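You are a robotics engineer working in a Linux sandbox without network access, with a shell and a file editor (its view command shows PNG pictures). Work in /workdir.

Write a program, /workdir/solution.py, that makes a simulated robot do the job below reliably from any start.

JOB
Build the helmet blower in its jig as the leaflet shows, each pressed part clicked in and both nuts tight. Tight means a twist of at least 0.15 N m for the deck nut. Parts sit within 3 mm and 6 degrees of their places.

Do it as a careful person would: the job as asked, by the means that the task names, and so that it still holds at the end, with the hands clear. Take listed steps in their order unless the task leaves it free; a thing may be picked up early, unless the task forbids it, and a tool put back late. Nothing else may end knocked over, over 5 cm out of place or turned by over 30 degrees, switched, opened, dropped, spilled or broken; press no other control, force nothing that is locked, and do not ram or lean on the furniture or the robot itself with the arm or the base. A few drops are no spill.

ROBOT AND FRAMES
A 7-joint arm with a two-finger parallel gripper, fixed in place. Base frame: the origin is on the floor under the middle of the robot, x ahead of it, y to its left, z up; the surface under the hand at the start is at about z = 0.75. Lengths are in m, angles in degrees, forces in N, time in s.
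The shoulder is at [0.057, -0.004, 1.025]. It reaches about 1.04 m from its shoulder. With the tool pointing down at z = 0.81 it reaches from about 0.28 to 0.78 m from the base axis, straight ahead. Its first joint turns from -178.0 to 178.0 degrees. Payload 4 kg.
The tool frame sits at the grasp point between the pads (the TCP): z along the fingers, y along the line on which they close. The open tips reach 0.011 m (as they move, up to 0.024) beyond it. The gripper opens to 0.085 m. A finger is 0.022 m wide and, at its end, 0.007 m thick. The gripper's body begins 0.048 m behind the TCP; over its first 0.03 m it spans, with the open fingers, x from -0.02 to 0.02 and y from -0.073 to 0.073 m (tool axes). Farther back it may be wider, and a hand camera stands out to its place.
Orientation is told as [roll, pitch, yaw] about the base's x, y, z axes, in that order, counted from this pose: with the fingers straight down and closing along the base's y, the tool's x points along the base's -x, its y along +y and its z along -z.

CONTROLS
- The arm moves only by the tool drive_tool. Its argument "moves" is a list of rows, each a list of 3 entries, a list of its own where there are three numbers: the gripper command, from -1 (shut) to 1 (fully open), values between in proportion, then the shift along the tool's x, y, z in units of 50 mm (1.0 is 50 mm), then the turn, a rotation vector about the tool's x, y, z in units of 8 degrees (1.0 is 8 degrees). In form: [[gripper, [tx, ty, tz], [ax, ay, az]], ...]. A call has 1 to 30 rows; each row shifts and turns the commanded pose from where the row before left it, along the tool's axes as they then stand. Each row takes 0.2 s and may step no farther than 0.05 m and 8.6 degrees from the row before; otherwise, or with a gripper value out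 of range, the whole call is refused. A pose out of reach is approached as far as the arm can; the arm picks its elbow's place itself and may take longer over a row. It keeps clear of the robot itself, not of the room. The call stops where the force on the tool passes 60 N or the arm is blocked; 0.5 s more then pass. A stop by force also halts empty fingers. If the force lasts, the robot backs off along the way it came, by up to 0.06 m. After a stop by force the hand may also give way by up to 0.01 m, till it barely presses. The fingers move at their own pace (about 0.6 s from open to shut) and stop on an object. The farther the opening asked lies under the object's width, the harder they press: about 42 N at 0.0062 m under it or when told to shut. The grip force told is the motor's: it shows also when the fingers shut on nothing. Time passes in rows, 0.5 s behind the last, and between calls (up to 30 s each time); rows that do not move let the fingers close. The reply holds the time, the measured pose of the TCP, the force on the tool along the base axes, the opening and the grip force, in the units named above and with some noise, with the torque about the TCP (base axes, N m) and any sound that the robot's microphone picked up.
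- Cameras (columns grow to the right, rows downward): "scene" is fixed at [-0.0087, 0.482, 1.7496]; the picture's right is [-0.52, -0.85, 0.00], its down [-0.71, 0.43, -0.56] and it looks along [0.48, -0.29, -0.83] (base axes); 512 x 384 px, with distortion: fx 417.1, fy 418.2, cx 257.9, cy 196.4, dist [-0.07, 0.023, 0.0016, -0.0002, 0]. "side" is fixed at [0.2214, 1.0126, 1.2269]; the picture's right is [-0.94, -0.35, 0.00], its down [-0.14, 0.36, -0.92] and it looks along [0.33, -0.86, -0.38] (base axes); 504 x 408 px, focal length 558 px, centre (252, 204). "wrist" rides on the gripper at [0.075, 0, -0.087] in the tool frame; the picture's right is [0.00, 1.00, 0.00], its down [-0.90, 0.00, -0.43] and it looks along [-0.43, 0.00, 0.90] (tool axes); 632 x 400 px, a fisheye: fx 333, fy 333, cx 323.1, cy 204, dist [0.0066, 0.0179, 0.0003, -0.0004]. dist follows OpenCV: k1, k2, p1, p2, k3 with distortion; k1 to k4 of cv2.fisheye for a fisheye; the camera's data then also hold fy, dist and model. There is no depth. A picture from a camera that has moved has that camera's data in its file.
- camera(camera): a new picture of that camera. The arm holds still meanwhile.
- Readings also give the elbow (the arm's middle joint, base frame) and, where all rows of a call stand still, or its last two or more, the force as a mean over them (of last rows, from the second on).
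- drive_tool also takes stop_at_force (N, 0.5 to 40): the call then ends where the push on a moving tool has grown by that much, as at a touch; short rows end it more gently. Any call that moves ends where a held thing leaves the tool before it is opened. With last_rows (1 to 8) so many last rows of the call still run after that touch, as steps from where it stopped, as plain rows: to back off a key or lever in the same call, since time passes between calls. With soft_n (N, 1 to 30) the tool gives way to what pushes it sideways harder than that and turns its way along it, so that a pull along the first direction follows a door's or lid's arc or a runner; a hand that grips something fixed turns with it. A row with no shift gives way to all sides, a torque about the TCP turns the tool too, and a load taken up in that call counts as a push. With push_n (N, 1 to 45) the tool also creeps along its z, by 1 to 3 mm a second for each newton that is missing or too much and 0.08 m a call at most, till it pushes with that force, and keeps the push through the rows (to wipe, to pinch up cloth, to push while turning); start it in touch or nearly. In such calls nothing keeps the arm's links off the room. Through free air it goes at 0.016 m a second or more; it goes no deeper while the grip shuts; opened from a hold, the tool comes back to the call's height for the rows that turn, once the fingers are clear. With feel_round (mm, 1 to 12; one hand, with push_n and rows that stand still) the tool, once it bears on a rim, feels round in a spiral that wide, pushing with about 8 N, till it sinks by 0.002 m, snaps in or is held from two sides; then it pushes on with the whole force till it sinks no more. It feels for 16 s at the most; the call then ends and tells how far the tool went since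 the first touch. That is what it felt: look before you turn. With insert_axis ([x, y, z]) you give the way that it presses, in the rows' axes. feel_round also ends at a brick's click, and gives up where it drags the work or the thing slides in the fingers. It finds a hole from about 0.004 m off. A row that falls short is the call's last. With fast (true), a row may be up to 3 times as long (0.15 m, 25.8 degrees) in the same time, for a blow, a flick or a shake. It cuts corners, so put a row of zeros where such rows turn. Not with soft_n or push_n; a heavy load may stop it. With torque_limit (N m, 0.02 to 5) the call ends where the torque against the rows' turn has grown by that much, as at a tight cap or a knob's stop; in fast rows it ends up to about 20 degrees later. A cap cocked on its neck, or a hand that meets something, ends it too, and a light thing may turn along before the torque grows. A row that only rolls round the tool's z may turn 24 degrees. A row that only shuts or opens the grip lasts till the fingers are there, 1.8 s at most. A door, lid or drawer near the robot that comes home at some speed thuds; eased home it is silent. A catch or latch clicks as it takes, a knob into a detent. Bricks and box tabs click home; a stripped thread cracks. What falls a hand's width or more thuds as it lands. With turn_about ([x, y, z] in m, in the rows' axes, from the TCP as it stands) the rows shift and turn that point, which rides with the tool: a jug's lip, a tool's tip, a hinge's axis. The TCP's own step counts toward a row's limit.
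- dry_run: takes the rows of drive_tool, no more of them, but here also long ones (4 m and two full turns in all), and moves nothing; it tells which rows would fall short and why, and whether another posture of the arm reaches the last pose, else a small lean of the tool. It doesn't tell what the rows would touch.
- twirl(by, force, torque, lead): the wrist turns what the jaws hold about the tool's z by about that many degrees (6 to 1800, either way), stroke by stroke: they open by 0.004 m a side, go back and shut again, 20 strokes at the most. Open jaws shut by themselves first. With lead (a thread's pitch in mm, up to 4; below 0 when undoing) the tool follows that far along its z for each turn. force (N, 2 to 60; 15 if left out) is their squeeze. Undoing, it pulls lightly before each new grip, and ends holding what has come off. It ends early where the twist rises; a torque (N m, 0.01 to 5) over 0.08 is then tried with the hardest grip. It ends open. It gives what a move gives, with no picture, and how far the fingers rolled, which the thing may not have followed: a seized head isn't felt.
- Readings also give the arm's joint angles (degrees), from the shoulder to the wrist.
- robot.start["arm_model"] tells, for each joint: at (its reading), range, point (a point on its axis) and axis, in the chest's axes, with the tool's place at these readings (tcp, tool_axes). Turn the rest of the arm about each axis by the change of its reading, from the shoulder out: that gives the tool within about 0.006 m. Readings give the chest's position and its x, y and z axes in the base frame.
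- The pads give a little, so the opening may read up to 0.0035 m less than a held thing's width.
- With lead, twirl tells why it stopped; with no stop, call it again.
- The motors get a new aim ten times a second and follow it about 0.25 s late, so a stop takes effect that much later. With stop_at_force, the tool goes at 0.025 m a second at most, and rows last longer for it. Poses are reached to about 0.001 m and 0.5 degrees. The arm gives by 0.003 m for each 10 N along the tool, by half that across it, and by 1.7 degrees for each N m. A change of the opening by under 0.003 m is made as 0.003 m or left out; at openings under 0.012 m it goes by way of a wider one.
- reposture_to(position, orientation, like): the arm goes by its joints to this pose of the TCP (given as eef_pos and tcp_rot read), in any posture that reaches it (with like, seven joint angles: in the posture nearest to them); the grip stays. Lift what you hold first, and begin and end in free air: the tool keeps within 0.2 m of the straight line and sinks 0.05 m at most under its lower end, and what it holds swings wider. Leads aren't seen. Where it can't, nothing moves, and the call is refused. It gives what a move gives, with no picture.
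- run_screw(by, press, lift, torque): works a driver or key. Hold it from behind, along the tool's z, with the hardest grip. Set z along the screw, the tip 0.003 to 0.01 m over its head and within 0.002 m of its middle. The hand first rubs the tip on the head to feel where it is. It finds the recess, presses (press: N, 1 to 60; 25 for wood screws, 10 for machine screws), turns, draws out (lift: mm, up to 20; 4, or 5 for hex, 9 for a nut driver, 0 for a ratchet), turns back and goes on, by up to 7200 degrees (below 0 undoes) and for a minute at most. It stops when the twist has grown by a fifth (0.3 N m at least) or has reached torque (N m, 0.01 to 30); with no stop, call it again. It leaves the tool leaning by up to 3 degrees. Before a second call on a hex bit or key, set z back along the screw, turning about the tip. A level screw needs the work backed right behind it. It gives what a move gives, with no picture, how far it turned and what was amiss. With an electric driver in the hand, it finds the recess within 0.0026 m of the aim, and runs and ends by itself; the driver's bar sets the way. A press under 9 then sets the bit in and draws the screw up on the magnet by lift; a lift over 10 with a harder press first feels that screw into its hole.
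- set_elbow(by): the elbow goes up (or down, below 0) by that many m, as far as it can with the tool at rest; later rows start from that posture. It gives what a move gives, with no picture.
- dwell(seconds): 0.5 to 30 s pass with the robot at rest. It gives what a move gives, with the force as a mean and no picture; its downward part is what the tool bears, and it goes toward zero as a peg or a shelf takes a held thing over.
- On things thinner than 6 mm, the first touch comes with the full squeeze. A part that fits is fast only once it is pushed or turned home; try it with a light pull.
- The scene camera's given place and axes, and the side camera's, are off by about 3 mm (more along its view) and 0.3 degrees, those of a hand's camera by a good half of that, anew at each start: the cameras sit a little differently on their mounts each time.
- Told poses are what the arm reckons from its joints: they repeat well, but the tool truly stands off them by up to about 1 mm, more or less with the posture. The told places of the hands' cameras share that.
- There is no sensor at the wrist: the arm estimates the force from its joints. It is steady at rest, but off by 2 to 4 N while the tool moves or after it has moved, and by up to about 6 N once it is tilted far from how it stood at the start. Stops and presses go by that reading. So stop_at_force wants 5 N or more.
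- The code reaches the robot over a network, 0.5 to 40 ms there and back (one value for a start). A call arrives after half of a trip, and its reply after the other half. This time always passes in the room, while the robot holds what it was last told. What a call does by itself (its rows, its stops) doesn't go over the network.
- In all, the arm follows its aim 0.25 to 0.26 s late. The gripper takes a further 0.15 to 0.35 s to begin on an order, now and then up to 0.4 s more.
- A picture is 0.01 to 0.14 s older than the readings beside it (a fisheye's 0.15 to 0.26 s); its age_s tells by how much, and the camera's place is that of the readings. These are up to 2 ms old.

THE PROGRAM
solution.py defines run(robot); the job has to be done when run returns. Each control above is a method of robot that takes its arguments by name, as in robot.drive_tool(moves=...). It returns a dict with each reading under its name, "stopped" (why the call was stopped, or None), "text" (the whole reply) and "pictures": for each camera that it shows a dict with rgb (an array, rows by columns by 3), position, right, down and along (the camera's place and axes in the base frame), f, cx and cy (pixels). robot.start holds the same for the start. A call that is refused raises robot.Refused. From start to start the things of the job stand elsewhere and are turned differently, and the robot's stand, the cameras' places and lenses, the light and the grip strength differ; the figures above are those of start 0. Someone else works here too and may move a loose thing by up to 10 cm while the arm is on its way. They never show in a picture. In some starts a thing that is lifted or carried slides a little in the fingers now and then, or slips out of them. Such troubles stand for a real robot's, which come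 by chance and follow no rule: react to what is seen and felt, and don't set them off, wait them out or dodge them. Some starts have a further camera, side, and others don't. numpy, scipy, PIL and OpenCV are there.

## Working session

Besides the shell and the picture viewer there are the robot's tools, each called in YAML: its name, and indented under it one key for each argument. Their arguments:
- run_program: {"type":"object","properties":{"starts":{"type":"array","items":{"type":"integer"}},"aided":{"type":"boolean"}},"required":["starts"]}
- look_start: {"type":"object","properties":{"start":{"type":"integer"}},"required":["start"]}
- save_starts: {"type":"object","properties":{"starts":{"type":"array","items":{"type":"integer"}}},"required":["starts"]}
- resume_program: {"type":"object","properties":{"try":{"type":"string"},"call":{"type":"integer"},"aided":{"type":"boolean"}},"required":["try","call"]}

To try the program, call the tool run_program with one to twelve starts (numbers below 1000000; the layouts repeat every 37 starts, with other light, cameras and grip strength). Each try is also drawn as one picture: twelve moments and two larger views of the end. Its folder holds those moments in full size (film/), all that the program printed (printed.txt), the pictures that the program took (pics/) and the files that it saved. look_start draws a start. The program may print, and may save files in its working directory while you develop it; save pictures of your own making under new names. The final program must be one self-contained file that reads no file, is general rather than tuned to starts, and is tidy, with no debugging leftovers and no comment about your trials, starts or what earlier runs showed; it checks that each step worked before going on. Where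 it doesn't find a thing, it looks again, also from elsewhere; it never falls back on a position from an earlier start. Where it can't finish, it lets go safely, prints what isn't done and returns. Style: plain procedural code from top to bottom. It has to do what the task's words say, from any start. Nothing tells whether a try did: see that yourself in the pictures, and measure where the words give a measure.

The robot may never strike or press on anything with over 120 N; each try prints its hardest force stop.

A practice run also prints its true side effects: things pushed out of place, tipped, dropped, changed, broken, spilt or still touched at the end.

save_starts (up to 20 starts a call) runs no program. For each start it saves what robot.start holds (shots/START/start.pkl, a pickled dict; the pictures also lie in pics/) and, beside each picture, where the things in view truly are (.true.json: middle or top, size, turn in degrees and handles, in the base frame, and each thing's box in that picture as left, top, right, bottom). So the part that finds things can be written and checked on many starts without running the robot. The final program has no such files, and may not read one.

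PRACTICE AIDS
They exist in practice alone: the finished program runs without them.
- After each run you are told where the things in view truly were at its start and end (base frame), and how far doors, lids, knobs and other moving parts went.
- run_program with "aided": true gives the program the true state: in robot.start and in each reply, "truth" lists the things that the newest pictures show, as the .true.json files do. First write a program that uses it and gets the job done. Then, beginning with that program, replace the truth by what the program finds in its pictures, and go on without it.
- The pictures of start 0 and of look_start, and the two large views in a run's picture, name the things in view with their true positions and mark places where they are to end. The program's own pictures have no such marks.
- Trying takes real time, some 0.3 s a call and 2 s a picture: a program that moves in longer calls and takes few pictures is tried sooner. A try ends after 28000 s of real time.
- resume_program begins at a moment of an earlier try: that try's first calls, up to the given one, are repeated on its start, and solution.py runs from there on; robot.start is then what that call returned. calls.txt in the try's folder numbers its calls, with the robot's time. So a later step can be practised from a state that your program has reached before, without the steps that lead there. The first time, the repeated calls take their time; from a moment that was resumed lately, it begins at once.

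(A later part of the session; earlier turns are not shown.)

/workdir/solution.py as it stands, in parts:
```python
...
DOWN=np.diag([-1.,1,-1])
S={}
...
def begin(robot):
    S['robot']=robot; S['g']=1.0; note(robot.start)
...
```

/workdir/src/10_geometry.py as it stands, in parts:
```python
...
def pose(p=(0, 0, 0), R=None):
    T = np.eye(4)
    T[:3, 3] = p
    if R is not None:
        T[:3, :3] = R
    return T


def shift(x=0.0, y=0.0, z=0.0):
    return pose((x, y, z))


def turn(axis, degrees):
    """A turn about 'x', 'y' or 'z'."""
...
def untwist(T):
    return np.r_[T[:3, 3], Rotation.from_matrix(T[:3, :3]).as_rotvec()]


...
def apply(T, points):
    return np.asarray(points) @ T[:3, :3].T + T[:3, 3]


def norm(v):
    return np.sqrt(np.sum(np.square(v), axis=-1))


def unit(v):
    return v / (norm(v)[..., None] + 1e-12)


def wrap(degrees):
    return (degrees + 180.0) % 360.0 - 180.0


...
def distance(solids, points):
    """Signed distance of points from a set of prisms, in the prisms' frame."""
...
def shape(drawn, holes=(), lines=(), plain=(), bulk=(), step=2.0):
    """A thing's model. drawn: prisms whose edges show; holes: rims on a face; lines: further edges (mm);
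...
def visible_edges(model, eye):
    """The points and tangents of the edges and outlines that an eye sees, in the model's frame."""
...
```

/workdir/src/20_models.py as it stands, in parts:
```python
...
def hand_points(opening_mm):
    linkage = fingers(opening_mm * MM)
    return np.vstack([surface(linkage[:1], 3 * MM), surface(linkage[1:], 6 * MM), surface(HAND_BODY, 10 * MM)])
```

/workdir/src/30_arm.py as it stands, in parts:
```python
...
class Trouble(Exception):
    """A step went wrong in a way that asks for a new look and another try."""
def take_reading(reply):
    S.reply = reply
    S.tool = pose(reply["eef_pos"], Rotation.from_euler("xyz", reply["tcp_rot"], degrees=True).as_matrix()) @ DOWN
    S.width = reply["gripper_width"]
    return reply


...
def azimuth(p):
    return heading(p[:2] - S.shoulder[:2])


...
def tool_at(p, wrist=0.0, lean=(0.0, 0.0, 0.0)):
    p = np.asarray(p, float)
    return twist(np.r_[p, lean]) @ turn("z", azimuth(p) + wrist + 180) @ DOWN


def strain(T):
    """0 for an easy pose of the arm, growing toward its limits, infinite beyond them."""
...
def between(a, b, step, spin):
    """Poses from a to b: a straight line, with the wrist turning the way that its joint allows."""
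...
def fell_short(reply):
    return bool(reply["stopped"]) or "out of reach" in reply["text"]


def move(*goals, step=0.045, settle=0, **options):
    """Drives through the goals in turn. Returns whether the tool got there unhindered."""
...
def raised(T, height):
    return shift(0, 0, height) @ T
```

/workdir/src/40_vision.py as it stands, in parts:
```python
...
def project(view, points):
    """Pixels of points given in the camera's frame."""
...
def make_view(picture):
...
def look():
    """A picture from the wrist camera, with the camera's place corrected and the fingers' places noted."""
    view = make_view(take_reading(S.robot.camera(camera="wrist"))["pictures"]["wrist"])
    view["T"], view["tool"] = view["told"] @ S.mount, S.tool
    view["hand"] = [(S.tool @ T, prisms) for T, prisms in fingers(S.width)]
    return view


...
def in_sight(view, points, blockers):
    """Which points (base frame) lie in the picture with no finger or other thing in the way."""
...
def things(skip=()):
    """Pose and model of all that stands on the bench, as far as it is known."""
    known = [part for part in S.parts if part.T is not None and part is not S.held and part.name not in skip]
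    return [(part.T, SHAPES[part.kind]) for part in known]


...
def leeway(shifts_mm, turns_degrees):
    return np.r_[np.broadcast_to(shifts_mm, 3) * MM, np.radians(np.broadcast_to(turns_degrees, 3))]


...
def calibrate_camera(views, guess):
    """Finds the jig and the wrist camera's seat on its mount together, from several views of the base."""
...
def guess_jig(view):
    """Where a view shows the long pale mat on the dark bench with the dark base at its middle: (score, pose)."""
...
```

```bash
cd /workdir; cat > src/45_search.py <<'E'


# ---------------------------------------------------------------- searching for a model near a guess

def edge_maps(view):
    """How clearly an edge of each of eight directions runs through or right by each pixel."""
    if "maps" not in view:
        smooth = cv2.GaussianBlur(view["image"], (0, 0), 0.7)
        gx, gy = cv2.Sobel(smooth, -1, 1, 0) / 8, cv2.Sobel(smooth, -1, 0, 1) / 8
        a, b = (gx * gx - gy * gy).sum(2), 2 * (gx * gy).sum(2)
        power, direction = np.hypot(a, b), np.arctan2(b, a) / 2
        clear = power / (power + max(4.0, 8 * np.median(power)))
        maps = [cv2.dilate(clear * np.cos(direction - k * np.pi / 8) ** 10, np.ones((3, 3))) for k in range(8)]
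        view["maps"] = (255 * np.array([cv2.GaussianBlur(m.astype(np.float32), (0, 0), 0.7) for m in maps])).astype(np.uint8)
    return view["maps"]


def slide(model, T, views, shifts, blockers=(), most=90):
    """How well the model's edges meet those of the views, for each level shift of the pose T."""
    total, count = np.zeros(len(shifts)), 0.0
    for view in views:
        points, tangents = visible_edges(model, apply(inv(T), view["T"][:3, 3]))
        every = max(1, len(points) // most)
        points, tangents = apply(T, points[::every]), tangents[::every] @ T[:3, :3].T
        ok = in_sight(view, points, list(blockers))
        if not ok.any():
            continue
        back, points = inv(view["T"]), points[ok]
        pixels = project(view, apply(back, points))
        dx, dy, along = ((project(view, apply(back, points + 1e-4 * d)) - pixels) / 1e-4
                         for d in (np.eye(3)[0], np.eye(3)[1], tangents[ok]))
        bins = np.round(np.arctan2(along[:, 0], -along[:, 1]) / (np.pi / 8)).astype(int) % 8
        maps = edge_maps(view)
        u, v = (np.clip(pixels[:, k, None] + dx[:, k, None] * shifts[:, 0] + dy[:, k, None] * shifts[:, 1] + 0.5,
                        0, maps.shape[2 - k] - 1).astype(int) for k in (0, 1))
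        total += maps[bins[:, None], v, u].sum(0) / 255 / len(ok)
        count += ok.mean()
    return total / (count + 0.15)


def square_of_shifts(radius, cell):
    side = np.arange(-np.ceil(radius / cell), np.ceil(radius / cell) + 1) * cell
    return np.array(list(itertools.product(side, side)))


def best_match(model, guesses, views, radius, cell, blockers=()):
    """Slides each guessed pose about and returns the outcomes as (score, pose), best first."""
    shifts = square_of_shifts(radius, cell)
    found = []
    for T in guesses:
        scores = slide(model, T, views, shifts, blockers)
        found.append((scores.max(), shift(*shifts[scores.argmax()]) @ T))
    return sorted(found, key=lambda item: -item[0])
E
cat > src/50_travel.py <<'E'


# ---------------------------------------------------------------- keeping clear of things

def surroundings(skip=(), bench=True):
    bodies = things(skip)
    return bodies + [(S.jig @ T, model) for T, model in BENCH] if bench and S.jig is not None else bodies


def gap(points, bodies, most=0.03):
    """The least distance of the points from the bodies, counted up to most."""
    for T, model in bodies:
        near = points[norm(points - apply(T, model["middle"])) < model["reach"] + most]
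        local = apply(inv(T), near)
        for prism in model["room"]:
            close = ((local[:, 2] < prism[3] + most) & (np.abs(local[:, 0] - prism[0]) < prism[4] + most)
                     & (np.abs(local[:, 1] - prism[1]) < prism[5] + most))
            if close.any():
                most = min(most, distance([prism], local[close]).min())
        if most < 0:
            break
    return most


def carried_points():
    """Points on the hand and on what it holds, in the tool frame."""
    points = hand_points(round(S.width / MM / 2) * 2)[::3]
    if S.held is not None:
        points = np.vstack([points, apply(S.hold, SHAPES[S.held.kind]["skin"])])
    return points


def within_reach(T):
    """The pose drawn toward the robot as far as the arm's length requires."""
    to_wrist = T[:3, 3] - S.hand_length * T[:3, 2] - S.shoulder
    excess = norm(to_wrist[:2]) - np.sqrt((S.upper_arm + S.forearm - 0.014) ** 2 - to_wrist[2] ** 2)
    return shift(*(-max(excess, 0) * unit(to_wrist[:2]))) @ T


def way_to(goal):
    """Waypoints to the goal: straight up, across at the lowest height that clears everything, and straight down."""
    points, bodies = carried_points(), surroundings()
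    start = S.aim
    far = norm(goal[:2, 3] - start[:2, 3]) + 0.1 * norm(untwist(inv(start) @ goal)[3:])
    room = min(0.025, 0.004 + 0.3 * far)
    for height in np.arange(min(start[2, 3], goal[2, 3]), 1.2, 0.015):
        a, b = (within_reach(raised(T, height - T[2, 3])) if height > T[2, 3] else T for T in (start, goal))
        if all(gap(apply(T, points), bodies, room) >= room for T in [a] + between(a, b, 0.02, 12.0)):
            break
    return [T for T, end in ((a, start), (b, goal)) if T is not end] + [goal]


def travel(goal, settle=2):
    if not move(*way_to(goal), settle=settle):
        raise Trouble("the arm did not get where it was sent: " + str(S.reply["stopped"] or "out of reach"))


def camera_pose(target, far, R):
    """The pose with the tool turned as R from which the camera looks straight at the target from that far."""
    R = R[:3, :3]
    return pose(target - R @ (CAMERA_AT + far * unit(np.array([-0.43, 0.0, 0.9]))), R)


def unwind(p):
    """Brings the arm into its plain posture, elbow up and wrist in mid range, high over the bench's front."""
    move(within_reach(raised(S.aim, max(0.0, 1.1 - S.aim[2, 3]))))
    side = azimuth(p)
    for far, height in ((0.42, 1.1), (0.36, 1.15), (0.48, 1.2)):
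        goal = np.r_[S.shoulder[:2] + far * unit(p[:2] - S.shoulder[:2]), height]
        try:
            take_reading(S.robot.reposture_to(position=goal.tolist(), orientation=[0.0, 0.0, float(wrap(side + 180))],
                                              like=[float(side), 15, 0, 80, 0, 85, 0]))
            S.aim = S.tool
            return
        except S.robot.Refused:
            continue
E
cat > src/60_survey.py <<'E'


# ---------------------------------------------------------------- the first look round

def new_part(name, kind, T=None, fixed=False):
    part = types.SimpleNamespace(name=name, kind=kind, T=T, fixed=fixed, seat=None)
    S.parts.append(part)
    return part


def survey(spots, far=0.29):
    """Pictures from above of spots given in the jig's frame."""
    views = []
    for x, y in spots:
        target = apply(S.jig, (x, y, 0))
        options = [camera_pose(target, far, S.jig @ turn("x", lean) @ turn("z", yaw) @ DOWN)
                   for yaw in (-90, -120, -60) for lean in (22, 10, 35, 0, 48)]
        for goal in options:
            if strain(goal) < 1 and gap(apply(goal, hand_points(84)), surroundings()) >= 0.03:
                travel(goal)
                views.append(look())
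                break
    return views


def find_base(views):
    """The jig's pose from views of it, starting from the rough one; None if the base is not seen there."""
    model, base = SHAPES["base"], S.jig[:3, 3]
    views = sorted(views, key=lambda view: norm(view["T"][:3, 3] - base))[:2]
    guesses = [S.jig @ turn("z", a) for a in np.arange(-6, 6.1, 1.5)]
    T = best_match(model, guesses, views, 0.045, 0.0015)[0][1]
    T, share = fit(model, T, views, leeway((10, 10, 3), (0.1, 0.1, 3)), spans=(3, 3, 2, 2, 1.5))
    return shift(0, 0, base[2] - T[2, 3]) @ T if share > 0.3 else None


def calibrate():
    """Looks at the base from all round, which fixes both the jig's place and the camera's seat."""
    target, views = apply(S.jig, (0, 0, 0.012)), []
    for wrist, lean in ((-125, 0), (-60, 0), (0, 24), (0, -12), (60, 0), (125, 0)):
        outward = np.cross(-UP, np.r_[unit(target[:2] - S.shoulder[:2]), 0])
        goal = camera_pose(target, 0.225, tool_at(target, wrist, np.radians(lean) * outward))
        if np.isfinite(strain(goal)):
            travel(goal, settle=3)
            views.append(look())
    S.jig = calibrate_camera(views, S.jig)
    return views
E
cat > dev/build.py <<'E'
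import glob,sys
s=''.join(open(f).read() for f in sorted(glob.glob('/workdir/src/*.py')))
for f in sys.argv[1:]: s+='\n\n'+open('/workdir/dev/'+f).read()
open('/workdir/solution.py','w').write(s); compile(s,'solution.py','exec'); print(s.count('\n'),'lines')
E
cat > dev/x_survey.py <<'E'
import time
def run(robot):
    t0=time.time(); begin(robot)
    k,G=guess_jig(make_view(robot.start['pictures']['scene'])); S.jig=G
    unwind(apply(G,(-0.25,0,0))); print('unwound',S.reply['t'],S.reply['joint angles'])
    views=survey([(x,-0.02) for x in (-0.4,-0.24,-0.08,0.08,0.24,0.4)])
    print('survey',S.reply['t'],S.reply['joint angles'],len(views),time.time()-t0)
    S.jig=find_base(views); print(np.round(untwist(S.jig),4))
    calibrate(); print(np.round(untwist(S.jig),4),np.round(untwist(S.mount)*1e3,2),S.reply['t'],round(time.time()-t0))
    np.save('calib.npy',np.array([S.jig,S.mount]))
E
python3 dev/build.py x_survey.py
```

```text
807 lines
```

run_program:
  starts: [7,10,23,0]

```text
start 7: the program crashed; ended at 13 s after 4 calls; force stops 0; side effects: none; picture: runs/006_start7/film.png
truly, at the start (base frame, m): air filter middle [0.387, -0.479, 0.78], turned -135.0 degrees; air filter middle [0.355, -0.511, 0.78], turned -135.0 degrees; blower deck middle [0.605, -0.204, 0.785], turned -135.0 degrees; heater ring middle [0.306, -0.541, 0.771], turned 75.0 degrees; fan motor middle [0.301, -0.411, 0.771], turned -53.0 degrees; fan middle [0.272, -0.478, 0.767], turned -135.0 degrees; thermal cutout middle [0.352, -0.431, 0.763], turned -110.0 degrees; timer middle [0.089, -0.62, 0.765], turned 108.0 degrees; deck nut middle [0.697, 0.02, 0.756], turned -31.0 degrees; deck nut middle [0.383, -0.163, 0.756], turned 176.0 degrees; air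 duct middle [0.204, -0.549, 0.784], turned -11.0 degrees; nozzle guard middle [0.208, -0.697, 0.774], turned 135.0 degrees; timer wheel middle [0.148, -0.646, 0.763], turned 3.0 degrees; liner prop middle [0.697, -0.124, 0.798], turned -135.0 degrees; liner prop middle [0.732, -0.159, 0.798], turned -135.0 degrees; liner prop middle [0.735, -0.085, 0.798], turned -135.0 degrees
truly, at the end (base frame, m): air filter middle [0.387, -0.479, 0.78], turned -135.0 degrees; air filter middle [0.355, -0.511, 0.78], turned -135.0 degrees; blower deck middle [0.605, -0.204, 0.785], turned -135.0 degrees; heater ring middle [0.306, -0.541, 0.771], turned 75.0 degrees; fan motor middle [0.301, -0.411, 0.771], turned -53.0 degrees; fan middle [0.272, -0.478, 0.767], turned -135.0 degrees; thermal cutout middle [0.352, -0.431, 0.763], turned -110.0 degrees; timer middle [0.089, -0.62, 0.765], turned 108.0 degrees; deck nut middle [0.697, 0.02, 0.756], turned -31.0 degrees; deck nut middle [0.383, -0.163, 0.756], turned 176.0 degrees; air duct middle [0.204, -0.549, 0.784], turned -11.0 degrees; nozzle guard middle [0.208, -0.697, 0.774], turned 135.0 degrees; timer wheel middle [0.148, -0.646, 0.763], turned 3.0 degrees; liner prop middle [0.697, -0.124, 0.798], turned -135.0 degrees; liner prop middle [0.732, -0.159, 0.798], turned -135.0 degrees; liner prop middle [0.735, -0.085, 0.798], turned -135.0 degrees
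unwound 10.2 [-17.1, 14.6, 1.3, 79.5, -0.5, 85.9, 0.6]
Traceback (most recent call last):
  File "solution.py", line 803, in run
    views=survey([(x,-0.02) for x in (-0.4,-0.24,-0.08,0.08,0.24,0.4)])
  File "solution.py", line 770, in survey
    views.append(look())
                 ~~~~^^
  File "solution.py", line 466, in look
    view = make_view(take_reading(S.robot.camera(camera="wrist"))["pictures"]["wrist"])
                     ~~~~~~~~~~~~^^^^^^^^^^^^^^^^^^^^^^^^^^^^^^^^
  File "solution.py", line 326, in take_reading
    S.tool = pose(reply["eef_pos"], Rotation.from_euler("xyz", reply["tcp_rot"], degrees=True).as_matrix()) @ DOWN
                  ~~~~~^^^^^^^^^^^
KeyError: 'eef_pos'

start 10: the program crashed; ended at 10 s after 4 calls; force stops 0; side effects: none; picture: runs/006_start10/film.png
truly, at the start (base frame, m): air filter middle [0.423, -0.623, 0.756], turned -27.0 degrees; air filter middle [0.284, -0.652, 0.78], turned -135.0 degrees; blower deck middle [0.534, -0.346, 0.785], turned -135.0 degrees; heater ring middle [0.274, -0.699, 0.771], turned 50.0 degrees; fan motor middle [0.253, -0.564, 0.777], turned -135.0 degrees; fan middle [0.201, -0.619, 0.767], turned -135.0 degrees; thermal cutout middle [0.162, -0.706, 0.763], turned -31.0 degrees; timer middle [0.03, -0.719, 0.766], turned -150.0 degrees; deck nut middle [0.47, -0.277, 0.756], turned -164.0 degrees; deck nut middle [0.6, -0.211, 0.762], turned 104.0 degrees; air duct middle [0.221, -0.733, 0.784], turned 40.0 degrees; nozzle guard middle [0.136, -0.769, 0.774], turned -50.0 degrees; timer wheel middle [0.115, -0.698, 0.763], turned -54.0 degrees; liner prop middle [0.626, -0.265, 0.798], turned -135.0 degrees; liner prop middle [0.661, -0.3, 0.798], turned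 -135.0 degrees; liner prop middle [0.665, -0.226, 0.798], turned -135.0 degrees
truly, at the end (base frame, m): air filter middle [0.423, -0.623, 0.756], turned -27.0 degrees; air filter middle [0.284, -0.652, 0.78], turned -135.0 degrees; blower deck middle [0.534, -0.346, 0.785], turned -135.0 degrees; heater ring middle [0.274, -0.699, 0.771], turned 50.0 degrees; fan motor middle [0.253, -0.564, 0.777], turned -135.0 degrees; fan middle [0.201, -0.619, 0.767], turned -135.0 degrees; thermal cutout middle [0.162, -0.706, 0.763], turned -31.0 degrees; timer middle [0.03, -0.719, 0.766], turned -150.0 degrees; deck nut middle [0.47, -0.277, 0.756], turned -164.0 degrees; deck nut middle [0.6, -0.211, 0.762], turned 104.0 degrees; air duct middle [0.221, -0.733, 0.784], turned 40.0 degrees; nozzle guard middle [0.136, -0.769, 0.774], turned -50.0 degrees; timer wheel middle [0.115, -0.698, 0.763], turned -54.0 degrees; liner prop middle [0.626, -0.265, 0.798], turned -135.0 degrees; liner prop middle [0.661, -0.3, 0.798], turned -135.0 degrees; liner prop middle [0.665, -0.226, 0.798], turned -135.0 degrees
unwound 7.9 [-34.2, 14.5, -1.2, 79.6, 0.4, 85.7, -0.5]
Traceback (most recent call last):
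  File "solution.py", line 803, in run
    views=survey([(x,-0.02) for x in (-0.4,-0.24,-0.08,0.08,0.24,0.4)])
  File "solution.py", line 770, in survey
    views.append(look())
                 ~~~~^^
  File "solution.py", line 466, in look
    view = make_view(take_reading(S.robot.camera(camera="wrist"))["pictures"]["wrist"])
                     ~~~~~~~~~~~~^^^^^^^^^^^^^^^^^^^^^^^^^^^^^^^^
  File "solution.py", line 326, in take_reading
    S.tool = pose(reply["eef_pos"], Rotation.from_euler("xyz", reply["tcp_rot"], degrees=True).as_matrix()) @ DOWN
                  ~~~~~^^^^^^^^^^^
KeyError: 'eef_pos'

start 23: the program crashed; ended at 9 s after 4 calls; force stops 0; side effects: none; picture: runs/006_start23/film.png
truly, at the start (base frame, m): air filter middle [0.357, -0.638, 0.78], turned -148.0 degrees; air filter middle [0.284, -0.652, 0.78], turned -135.0 degrees; blower deck middle [0.484, -0.324, 0.785], turned -70.0 degrees; heater ring middle [0.242, -0.694, 0.771], turned -135.0 degrees; fan motor middle [0.253, -0.564, 0.777], turned -135.0 degrees; fan middle [0.201, -0.619, 0.767], turned -135.0 degrees; thermal cutout middle [0.15, -0.666, 0.77], turned -135.0 degrees; timer middle [0.156, -0.802, 0.766], turned 33.0 degrees; deck nut middle [0.621, -0.126, 0.759], turned 150.0 degrees; deck nut middle [0.703, -0.195, 0.762], turned 171.0 degrees; air duct middle [0.185, -0.751, 0.801], turned -135.0 degrees; nozzle guard middle [0.081, -0.832, 0.772], turned -91.0 degrees; timer wheel middle [0.022, -0.762, 0.762], turned -88.0 degrees; liner prop middle [0.626, -0.265, 0.798], turned -135.0 degrees; liner prop middle [0.661, -0.3, 0.798], turned -135.0 degrees; liner prop middle [0.665, -0.226, 0.798], turned -135.0 degrees
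truly, at the end (base frame, m): air filter middle [0.357, -0.638, 0.78], turned -148.0 degrees; air filter middle [0.284, -0.652, 0.78], turned -135.0 degrees; blower deck middle [0.484, -0.324, 0.785], turned -70.0 degrees; heater ring middle [0.242, -0.694, 0.771], turned -135.0 degrees; fan motor middle [0.253, -0.564, 0.777], turned -135.0 degrees; fan middle [0.201, -0.619, 0.767], turned -135.0 degrees; thermal cutout middle [0.15, -0.666, 0.77], turned -135.0 degrees; timer middle [0.156, -0.802, 0.766], turned 33.0 degrees; deck nut middle [0.621, -0.126, 0.759], turned 150.0 degrees; deck nut middle [0.703, -0.195, 0.762], turned 171.0 degrees; air duct middle [0.185, -0.751, 0.801], turned -135.0 degrees; nozzle guard middle [0.081, -0.832, 0.772], turned -91.0 degrees; timer wheel middle [0.022, -0.762, 0.762], turned -88.0 degrees; liner prop middle [0.626, -0.265, 0.798], turned -135.0 degrees; liner prop middle [0.661, -0.3, 0.798], turned -135.0 degrees; liner prop middle [0.665, -0.226, 0.798], turned -135.0 degrees
unwound 7.0 [-34.2, 14.8, -1.6, 79.3, 0.3, 86.0, -0.2]
Traceback (most recent call last):
  File "solution.py", line 803, in run
    views=survey([(x,-0.02) for x in (-0.4,-0.24,-0.08,0.08,0.24,0.4)])
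  File "solution.py", line 770, in survey
    views.append(look())
                 ~~~~^^
  File "solution.py", line 466, in look
    view = make_view(take_reading(S.robot.camera(camera="wrist"))["pictures"]["wrist"])
                     ~~~~~~~~~~~~^^^^^^^^^^^^^^^^^^^^^^^^^^^^^^^^
  File "solution.py", line 326, in take_reading
    S.tool = pose(reply["eef_pos"], Rotation.from_euler("xyz", reply["tcp_rot"], degrees=True).as_matrix()) @ DOWN
                  ~~~~~^^^^^^^^^^^
KeyError: 'eef_pos'

start 0: the program crashed; ended at 13 s after 4 calls; force stops 0; side effects: none; picture: runs/006_start0/film.png
truly, at the start (base frame, m): air filter middle [0.562, -0.115, 0.78], turned -90.0 degrees; air filter middle [0.562, -0.16, 0.78], turned -90.0 degrees; blower deck middle [0.472, 0.228, 0.785], turned 167.0 degrees; heater ring middle [0.562, -0.22, 0.771], turned -90.0 degrees; fan motor middle [0.477, -0.12, 0.777], turned -90.0 degrees; fan middle [0.48, -0.196, 0.767], turned -90.0 degrees; thermal cutout middle [0.477, -0.265, 0.77], turned -90.0 degrees; timer middle [0.455, -0.336, 0.766], turned 125.0 degrees; deck nut middle [0.493, 0.353, 0.762], turned -171.0 degrees; deck nut middle [0.478, 0.472, 0.756], turned 35.0 degrees; air duct middle [0.562, -0.3, 0.801], turned -90.0 degrees; nozzle guard middle [0.438, -0.409, 0.772], turned -98.0 degrees; timer wheel middle [0.504, -0.397, 0.763], turned 102.0 degrees; liner prop middle [0.53, 0.355, 0.798], turned -90.0 degrees; liner prop middle [0.58, 0.355, 0.798], turned -90.0 degrees; liner prop middle [0.53, 0.41, 0.798], turned -90.0 degrees
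truly, at the end (base frame, m): air filter middle [0.562, -0.115, 0.78], turned -90.0 degrees; air filter middle [0.562, -0.16, 0.78], turned -90.0 degrees; blower deck middle [0.472, 0.228, 0.785], turned 167.0 degrees; heater ring middle [0.562, -0.22, 0.771], turned -90.0 degrees; fan motor middle [0.477, -0.12, 0.777], turned -90.0 degrees; fan middle [0.48, -0.196, 0.767], turned -90.0 degrees; thermal cutout middle [0.477, -0.265, 0.77], turned -90.0 degrees; timer middle [0.455, -0.336, 0.766], turned 125.0 degrees; deck nut middle [0.493, 0.353, 0.762], turned -171.0 degrees; deck nut middle [0.478, 0.472, 0.756], turned 35.0 degrees; air duct middle [0.562, -0.3, 0.801], turned -90.0 degrees; nozzle guard middle [0.438, -0.409, 0.772], turned -98.0 degrees; timer wheel middle [0.504, -0.397, 0.763], turned 102.0 degrees; liner prop middle [0.53, 0.355, 0.798], turned -90.0 degrees; liner prop middle [0.58, 0.355, 0.798], turned -90.0 degrees; liner prop middle [0.53, 0.41, 0.798], turned -90.0 degrees
unwound 10.2 [27.3, 14.9, -3.0, 79.2, 0.8, 86.1, -0.7]
Traceback (most recent call last):
  File "solution.py", line 803, in run
    views=survey([(x,-0.02) for x in (-0.4,-0.24,-0.08,0.08,0.24,0.4)])
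  File "solution.py", line 770, in survey
    views.append(look())
                 ~~~~^^
  File "solution.py", line 466, in look
    view = make_view(take_reading(S.robot.camera(camera="wrist"))["pictures"]["wrist"])
                     ~~~~~~~~~~~~^^^^^^^^^^^^^^^^^^^^^^^^^^^^^^^^
  File "solution.py", line 326, in take_reading
    S.tool = pose(reply["eef_pos"], Rotation.from_euler("xyz", reply["tcp_rot"], degrees=True).as_matrix()) @ DOWN
                  ~~~~~^^^^^^^^^^^
KeyError: 'eef_pos'
```

```bash
cd /workdir; ls runs runs/006*; cat runs/00[6-9]*/printed.txt
```

```text
runs:
003_start0
004_start16
005_start16
006_start0
006_start10
006_start23
006_start7

runs/006_start0:
calls.txt
film
film.png
pics
printed.txt
solution.py

runs/006_start10:
calls.txt
film
film.png
pics
printed.txt
solution.py

runs/006_start23:
calls.txt
film
film.png
pics
printed.txt
solution.py

runs/006_start7:
calls.txt
film
film.png
pics
printed.txt
solution.py
unwound 10.2 [27.3, 14.9, -3.0, 79.2, 0.8, 86.1, -0.7]
Traceback (most recent call last):
  File "solution.py", line 803, in run
    views=survey([(x,-0.02) for x in (-0.4,-0.24,-0.08,0.08,0.24,0.4)])
  File "solution.py", line 770, in survey
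    views.append(look())
                 ~~~~^^
  File "solution.py", line 466, in look
    view = make_view(take_reading(S.robot.camera(camera="wrist"))["pictures"]["wrist"])
                     ~~~~~~~~~~~~^^^^^^^^^^^^^^^^^^^^^^^^^^^^^^^^
  File "solution.py", line 326, in take_reading
    S.tool = pose(reply["eef_pos"], Rotation.from_euler("xyz", reply["tcp_rot"], degrees=True).as_matrix()) @ DOWN
                  ~~~~~^^^^^^^^^^^
KeyError: 'eef_pos'
unwound 7.9 [-34.2, 14.5, -1.2, 79.6, 0.4, 85.7, -0.5]
Traceback (most recent call last):
  File "solution.py", line 803, in run
    views=survey([(x,-0.02) for x in (-0.4,-0.24,-0.08,0.08,0.24,0.4)])
  File "solution.py", line 770, in survey
    views.append(look())
                 ~~~~^^
  File "solution.py", line 466, in look
    view = make_view(take_reading(S.robot.camera(camera="wrist"))["pictures"]["wrist"])
                     ~~~~~~~~~~~~^^^^^^^^^^^^^^^^^^^^^^^^^^^^^^^^
  File "solution.py", line 326, in take_reading
    S.tool = pose(reply["eef_pos"], Rotation.from_euler("xyz", reply["tcp_rot"], degrees=True).as_matrix()) @ DOWN
                  ~~~~~^^^^^^^^^^^
KeyError: 'eef_pos'
unwound 7.0 [-34.2, 14.8, -1.6, 79.3, 0.3, 86.0, -0.2]
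Traceback (most recent call last):
  File "solution.py", line 803, in run
    views=survey([(x,-0.02) for x in (-0.4,-0.24,-0.08,0.08,0.24,0.4)])
  File "solution.py", line 770, in survey
    views.append(look())
                 ~~~~^^
  File "solution.py", line 466, in look
    view = make_view(take_reading(S.robot.camera(camera="wrist"))["pictures"]["wrist"])
                     ~~~~~~~~~~~~^^^^^^^^^^^^^^^^^^^^^^^^^^^^^^^^
  File "solution.py", line 326, in take_reading
    S.tool = pose(reply["eef_pos"], Rotation.from_euler("xyz", reply["tcp_rot"], degrees=True).as_matrix()) @ DOWN
                  ~~~~~^^^^^^^^^^^
KeyError: 'eef_pos'
unwound 10.2 [-17.1, 14.6, 1.3, 79.5, -0.5, 85.9, 0.6]
Traceback (most recent call last):
  File "solution.py", line 803, in run
    views=survey([(x,-0.02) for x in (-0.4,-0.24,-0.08,0.08,0.24,0.4)])
  File "solution.py", line 770, in survey
    views.append(look())
                 ~~~~^^
  File "solution.py", line 466, in look
    view = make_view(take_reading(S.robot.camera(camera="wrist"))["pictures"]["wrist"])
                     ~~~~~~~~~~~~^^^^^^^^^^^^^^^^^^^^^^^^^^^^^^^^
  File "solution.py", line 326, in take_reading
    S.tool = pose(reply["eef_pos"], Rotation.from_euler("xyz", reply["tcp_rot"], degrees=True).as_matrix()) @ DOWN
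                  ~~~~~^^^^^^^^^^^
KeyError: 'eef_pos'
```

```bash
cd /workdir; sed -i 's/make_view(take_reading(S.robot.camera(camera="wrist"))\["pictures"\]\["wrist"\])/make_view(S.robot.camera(camera="wrist")["pictures"]["wrist"])/' src/40_vision.py
cat > dev/w_log.py <<'E'
# dev wrapper: logs calls and prints to log.txt, keeps the pose and opening of each look
import sys, time, pickle, traceback, builtins
np.set_printoptions(precision=2, suppress=True, linewidth=200)
_run=run
class Spy:
    def __init__(s,r): s.r=r; s.start=r.start; s.Refused=r.Refused; s.n=0; s.looks=[]; s.f=open('calls_full.txt','w'); s.truth=r.start.get('truth')
    def __getattr__(s,name):
        def call(**kw):
            r=getattr(s.r,name)(**kw); s.n+=1
            if 'truth' in r: s.truth=r['truth']
            k={a:(b if a!='moves' else len(b)) for a,b in kw.items()}
            known=('t','eef_pos','tcp_rot','ft_force','wrist_torque','gripper_width','grip_force','joint angles')
            extra=[l for l in r.get('text','').split('\n') if l.split(':')[0] not in known+('elbow','chest position','chest axes',"joints allow a turn about the tool's z of")]
            s.f.write(f"{s.n} {name} {k} "+' '.join(str(r[a]) for a in known if a in r)+' | '+' ; '.join(extra)[:500]+'\n'); s.f.flush()
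            if name=='camera' and kw['camera']=='wrist':
                s.looks.append(dict(call=s.n,tool=S.tool,width=S.width,mount=S.mount,jig=S.jig,hold=S.hold,held=S.held and S.held.name,parts=[dict(vars(p)) for p in S.parts])); pickle.dump(s.looks,open('looks.pkl','wb'))
            return r
        return call
def log(*a): builtins.print(f"[{S.robot.n} {S.reply['t']:.0f}s {time.time()-T0:.0f}r]",*a,file=LOG,flush=True)
def run(robot):
    global LOG,T0
    T0=time.time(); LOG=open('log.txt','w')
    try: _run(Spy(robot))
    except BaseException: traceback.print_exc(file=LOG); LOG.flush(); builtins.print(traceback.format_exc()[-400:])
E
sed -i 's/print(/log(/g' dev/x_survey.py; python3 dev/build.py x_survey.py w_log.py
```

```text
833 lines
```

run_program:
  starts: [7,10,23]

```text
start 7: the program ran to its end; ended at 42 s after 26 calls; force stops 0; side effects: none; picture: runs/007_start7/film.png
truly, at the start (base frame, m): air filter middle [0.387, -0.479, 0.78], turned -135.0 degrees; air filter middle [0.355, -0.511, 0.78], turned -135.0 degrees; blower deck middle [0.605, -0.204, 0.785], turned -135.0 degrees; heater ring middle [0.306, -0.541, 0.771], turned 75.0 degrees; fan motor middle [0.301, -0.411, 0.771], turned -53.0 degrees; fan middle [0.272, -0.478, 0.767], turned -135.0 degrees; thermal cutout middle [0.352, -0.431, 0.763], turned -110.0 degrees; timer middle [0.089, -0.62, 0.765], turned 108.0 degrees; deck nut middle [0.697, 0.02, 0.756], turned -31.0 degrees; deck nut middle [0.383, -0.163, 0.756], turned 176.0 degrees; air duct middle [0.204, -0.549, 0.784], turned -11.0 degrees; nozzle guard middle [0.208, -0.697, 0.774], turned 135.0 degrees; timer wheel middle [0.148, -0.646, 0.763], turned 3.0 degrees; liner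 prop middle [0.697, -0.124, 0.798], turned -135.0 degrees; liner prop middle [0.732, -0.159, 0.798], turned -135.0 degrees; liner prop middle [0.735, -0.085, 0.798], turned -135.0 degrees
truly, at the end (base frame, m): air filter middle [0.387, -0.479, 0.78], turned -135.0 degrees; air filter middle [0.355, -0.511, 0.78], turned -135.0 degrees; blower deck middle [0.605, -0.204, 0.785], turned -135.0 degrees; heater ring middle [0.306, -0.541, 0.771], turned 75.0 degrees; fan motor middle [0.301, -0.411, 0.771], turned -53.0 degrees; fan middle [0.272, -0.478, 0.767], turned -135.0 degrees; thermal cutout middle [0.352, -0.431, 0.763], turned -110.0 degrees; timer middle [0.089, -0.62, 0.765], turned 108.0 degrees; deck nut middle [0.697, 0.02, 0.756], turned -31.0 degrees; deck nut middle [0.383, -0.163, 0.756], turned 176.0 degrees; air duct middle [0.204, -0.549, 0.784], turned -11.0 degrees; nozzle guard middle [0.208, -0.697, 0.774], turned 135.0 degrees; timer wheel middle [0.148, -0.646, 0.763], turned 3.0 degrees; liner prop middle [0.697, -0.124, 0.798], turned -135.0 degrees; liner prop middle [0.732, -0.159, 0.798], turned -135.0 degrees; liner prop middle [0.735, -0.085, 0.798], turned -135.0 degrees

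start 10: the program ran to its end; ended at 41 s after 26 calls; force stops 0; side effects: none; picture: runs/007_start10/film.png
truly, at the start (base frame, m): air filter middle [0.423, -0.623, 0.756], turned -27.0 degrees; air filter middle [0.284, -0.652, 0.78], turned -135.0 degrees; blower deck middle [0.534, -0.346, 0.785], turned -135.0 degrees; heater ring middle [0.274, -0.699, 0.771], turned 50.0 degrees; fan motor middle [0.253, -0.564, 0.777], turned -135.0 degrees; fan middle [0.201, -0.619, 0.767], turned -135.0 degrees; thermal cutout middle [0.162, -0.706, 0.763], turned -31.0 degrees; timer middle [0.03, -0.719, 0.766], turned -150.0 degrees; deck nut middle [0.47, -0.277, 0.756], turned -164.0 degrees; deck nut middle [0.6, -0.211, 0.762], turned 104.0 degrees; air duct middle [0.221, -0.733, 0.784], turned 40.0 degrees; nozzle guard middle [0.136, -0.769, 0.774], turned -50.0 degrees; timer wheel middle [0.115, -0.698, 0.763], turned -54.0 degrees; liner prop middle [0.626, -0.265, 0.798], turned -135.0 degrees; liner prop middle [0.661, -0.3, 0.798], turned -135.0 degrees; liner prop middle [0.665, -0.226, 0.798], turned -135.0 degrees
truly, at the end (base frame, m): air filter middle [0.423, -0.623, 0.756], turned -27.0 degrees; air filter middle [0.284, -0.652, 0.78], turned -135.0 degrees; blower deck middle [0.534, -0.346, 0.785], turned -135.0 degrees; heater ring middle [0.274, -0.699, 0.771], turned 50.0 degrees; fan motor middle [0.253, -0.564, 0.777], turned -135.0 degrees; fan middle [0.201, -0.619, 0.767], turned -135.0 degrees; thermal cutout middle [0.162, -0.706, 0.763], turned -31.0 degrees; timer middle [0.03, -0.719, 0.766], turned -150.0 degrees; deck nut middle [0.47, -0.277, 0.756], turned -164.0 degrees; deck nut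 middle [0.6, -0.211, 0.762], turned 104.0 degrees; air duct middle [0.221, -0.733, 0.784], turned 40.0 degrees; nozzle guard middle [0.136, -0.769, 0.774], turned -50.0 degrees; timer wheel middle [0.115, -0.698, 0.763], turned -54.0 degrees; liner prop middle [0.626, -0.265, 0.798], turned -135.0 degrees; liner prop middle [0.661, -0.3, 0.798], turned -135.0 degrees; liner prop middle [0.665, -0.226, 0.798], turned -135.0 degrees

start 23: the program ran to its end; ended at 39 s after 26 calls; force stops 0; side effects: none; picture: runs/007_start23/film.png
truly, at the start (base frame, m): air filter middle [0.357, -0.638, 0.78], turned -148.0 degrees; air filter middle [0.284, -0.652, 0.78], turned -135.0 degrees; blower deck middle [0.484, -0.324, 0.785], turned -70.0 degrees; heater ring middle [0.242, -0.694, 0.771], turned -135.0 degrees; fan motor middle [0.253, -0.564, 0.777], turned -135.0 degrees; fan middle [0.201, -0.619, 0.767], turned -135.0 degrees; thermal cutout middle [0.15, -0.666, 0.77], turned -135.0 degrees; timer middle [0.156, -0.802, 0.766], turned 33.0 degrees; deck nut middle [0.621, -0.126, 0.759], turned 150.0 degrees; deck nut middle [0.703, -0.195, 0.762], turned 171.0 degrees; air duct middle [0.185, -0.751, 0.801], turned -135.0 degrees; nozzle guard middle [0.081, -0.832, 0.772], turned -91.0 degrees; timer wheel middle [0.022, -0.762, 0.762], turned -88.0 degrees; liner prop middle [0.626, -0.265, 0.798], turned -135.0 degrees; liner prop middle [0.661, -0.3, 0.798], turned -135.0 degrees; liner prop middle [0.665, -0.226, 0.798], turned -135.0 degrees
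truly, at the end (base frame, m): air filter middle [0.357, -0.638, 0.78], turned -148.0 degrees; air filter middle [0.284, -0.652, 0.78], turned -135.0 degrees; blower deck middle [0.484, -0.324, 0.785], turned -70.0 degrees; heater ring middle [0.242, -0.694, 0.771], turned -135.0 degrees; fan motor middle [0.253, -0.564, 0.777], turned -135.0 degrees; fan middle [0.201, -0.619, 0.767], turned -135.0 degrees; thermal cutout middle [0.15, -0.666, 0.77], turned -135.0 degrees; timer middle [0.156, -0.802, 0.766], turned 33.0 degrees; deck nut middle [0.621, -0.126, 0.759], turned 150.0 degrees; deck nut middle [0.703, -0.195, 0.762], turned 171.0 degrees; air duct middle [0.185, -0.751, 0.801], turned -135.0 degrees; nozzle guard middle [0.081, -0.832, 0.772], turned -91.0 degrees; timer wheel middle [0.022, -0.762, 0.762], turned -88.0 degrees; liner prop middle [0.626, -0.265, 0.798], turned -135.0 degrees; liner prop middle [0.661, -0.3, 0.798], turned -135.0 degrees; liner prop middle [0.665, -0.226, 0.798], turned -135.0 degrees
```

```bash
cd /workdir; ls runs/007_start7; cat runs/007*/log.txt; ls -l --time-style=full-iso runs/007*/log.txt runs/007*/film.png | cut -c30-
```

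```text
calib.npy
calls.txt
calls_full.txt
film
film.png
log.txt
looks.pkl
pics
printed.txt
solution.py
[2 8s 7r] unwound 7.9 [-35.3, 14.9, -2.6, 79.2, 0.8, 86.1, -0.7]
[14 19s 27r] survey 19.3 [-99.4, 60.2, -11.6, 32.7, -7.0, 73.2, 51.0] 6 27.34853506088257
[14 19s 28r] [ 0.38 -0.5   0.76  0.   -0.   -2.36]
[26 40s 58r] [ 0.38 -0.5   0.76  0.    0.   -2.36] [ 0.25 -0.11 -1.26 -0.39 -0.19 -0.04] 40.5 58
[2 7s 7r] unwound 7.0 [-35.4, 14.6, -3.1, 79.6, 0.7, 85.7, -0.6]
[14 18s 26r] survey 18.4 [-98.7, 60.0, -11.8, 33.2, -6.5, 72.7, 50.0] 6 26.343897104263306
[14 18s 27r] [ 0.38 -0.49  0.76 -0.   -0.   -2.36]
[26 39s 55r] [ 0.38 -0.5   0.76 -0.    0.   -2.36] [ 2.25 -0.64 -0.87  1.29  0.8   0.02] 39.4 55
[2 10s 9r] unwound 10.1 [-17.1, 14.7, 1.2, 79.5, -0.3, 85.8, 0.5]
[14 22s 30r] survey 21.6 [-94.5, 36.9, -8.4, 79.5, -13.1, 48.2, 50.6] 6 30.005237817764282
[14 22s 31r] [ 0.46 -0.35  0.76  0.   -0.   -2.36]
[26 42s 59r] [ 0.45 -0.35  0.76  0.    0.   -2.36] [ 0.74  0.85  0.8  -0.63  1.2   0.91] 42.3 59
871 1970-01-01 00:00:00.000000000 +0000 runs/007_start10/film.png
303 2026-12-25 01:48:16.426564342 +0000 runs/007_start10/log.txt
338 1970-01-01 00:00:00.000000000 +0000 runs/007_start23/film.png
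304 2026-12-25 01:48:10.958564587 +0000 runs/007_start23/log.txt
653 1970-01-01 00:00:00.000000000 +0000 runs/007_start7/film.png
305 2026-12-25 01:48:16.794564325 +0000 runs/007_start7/log.txt
```

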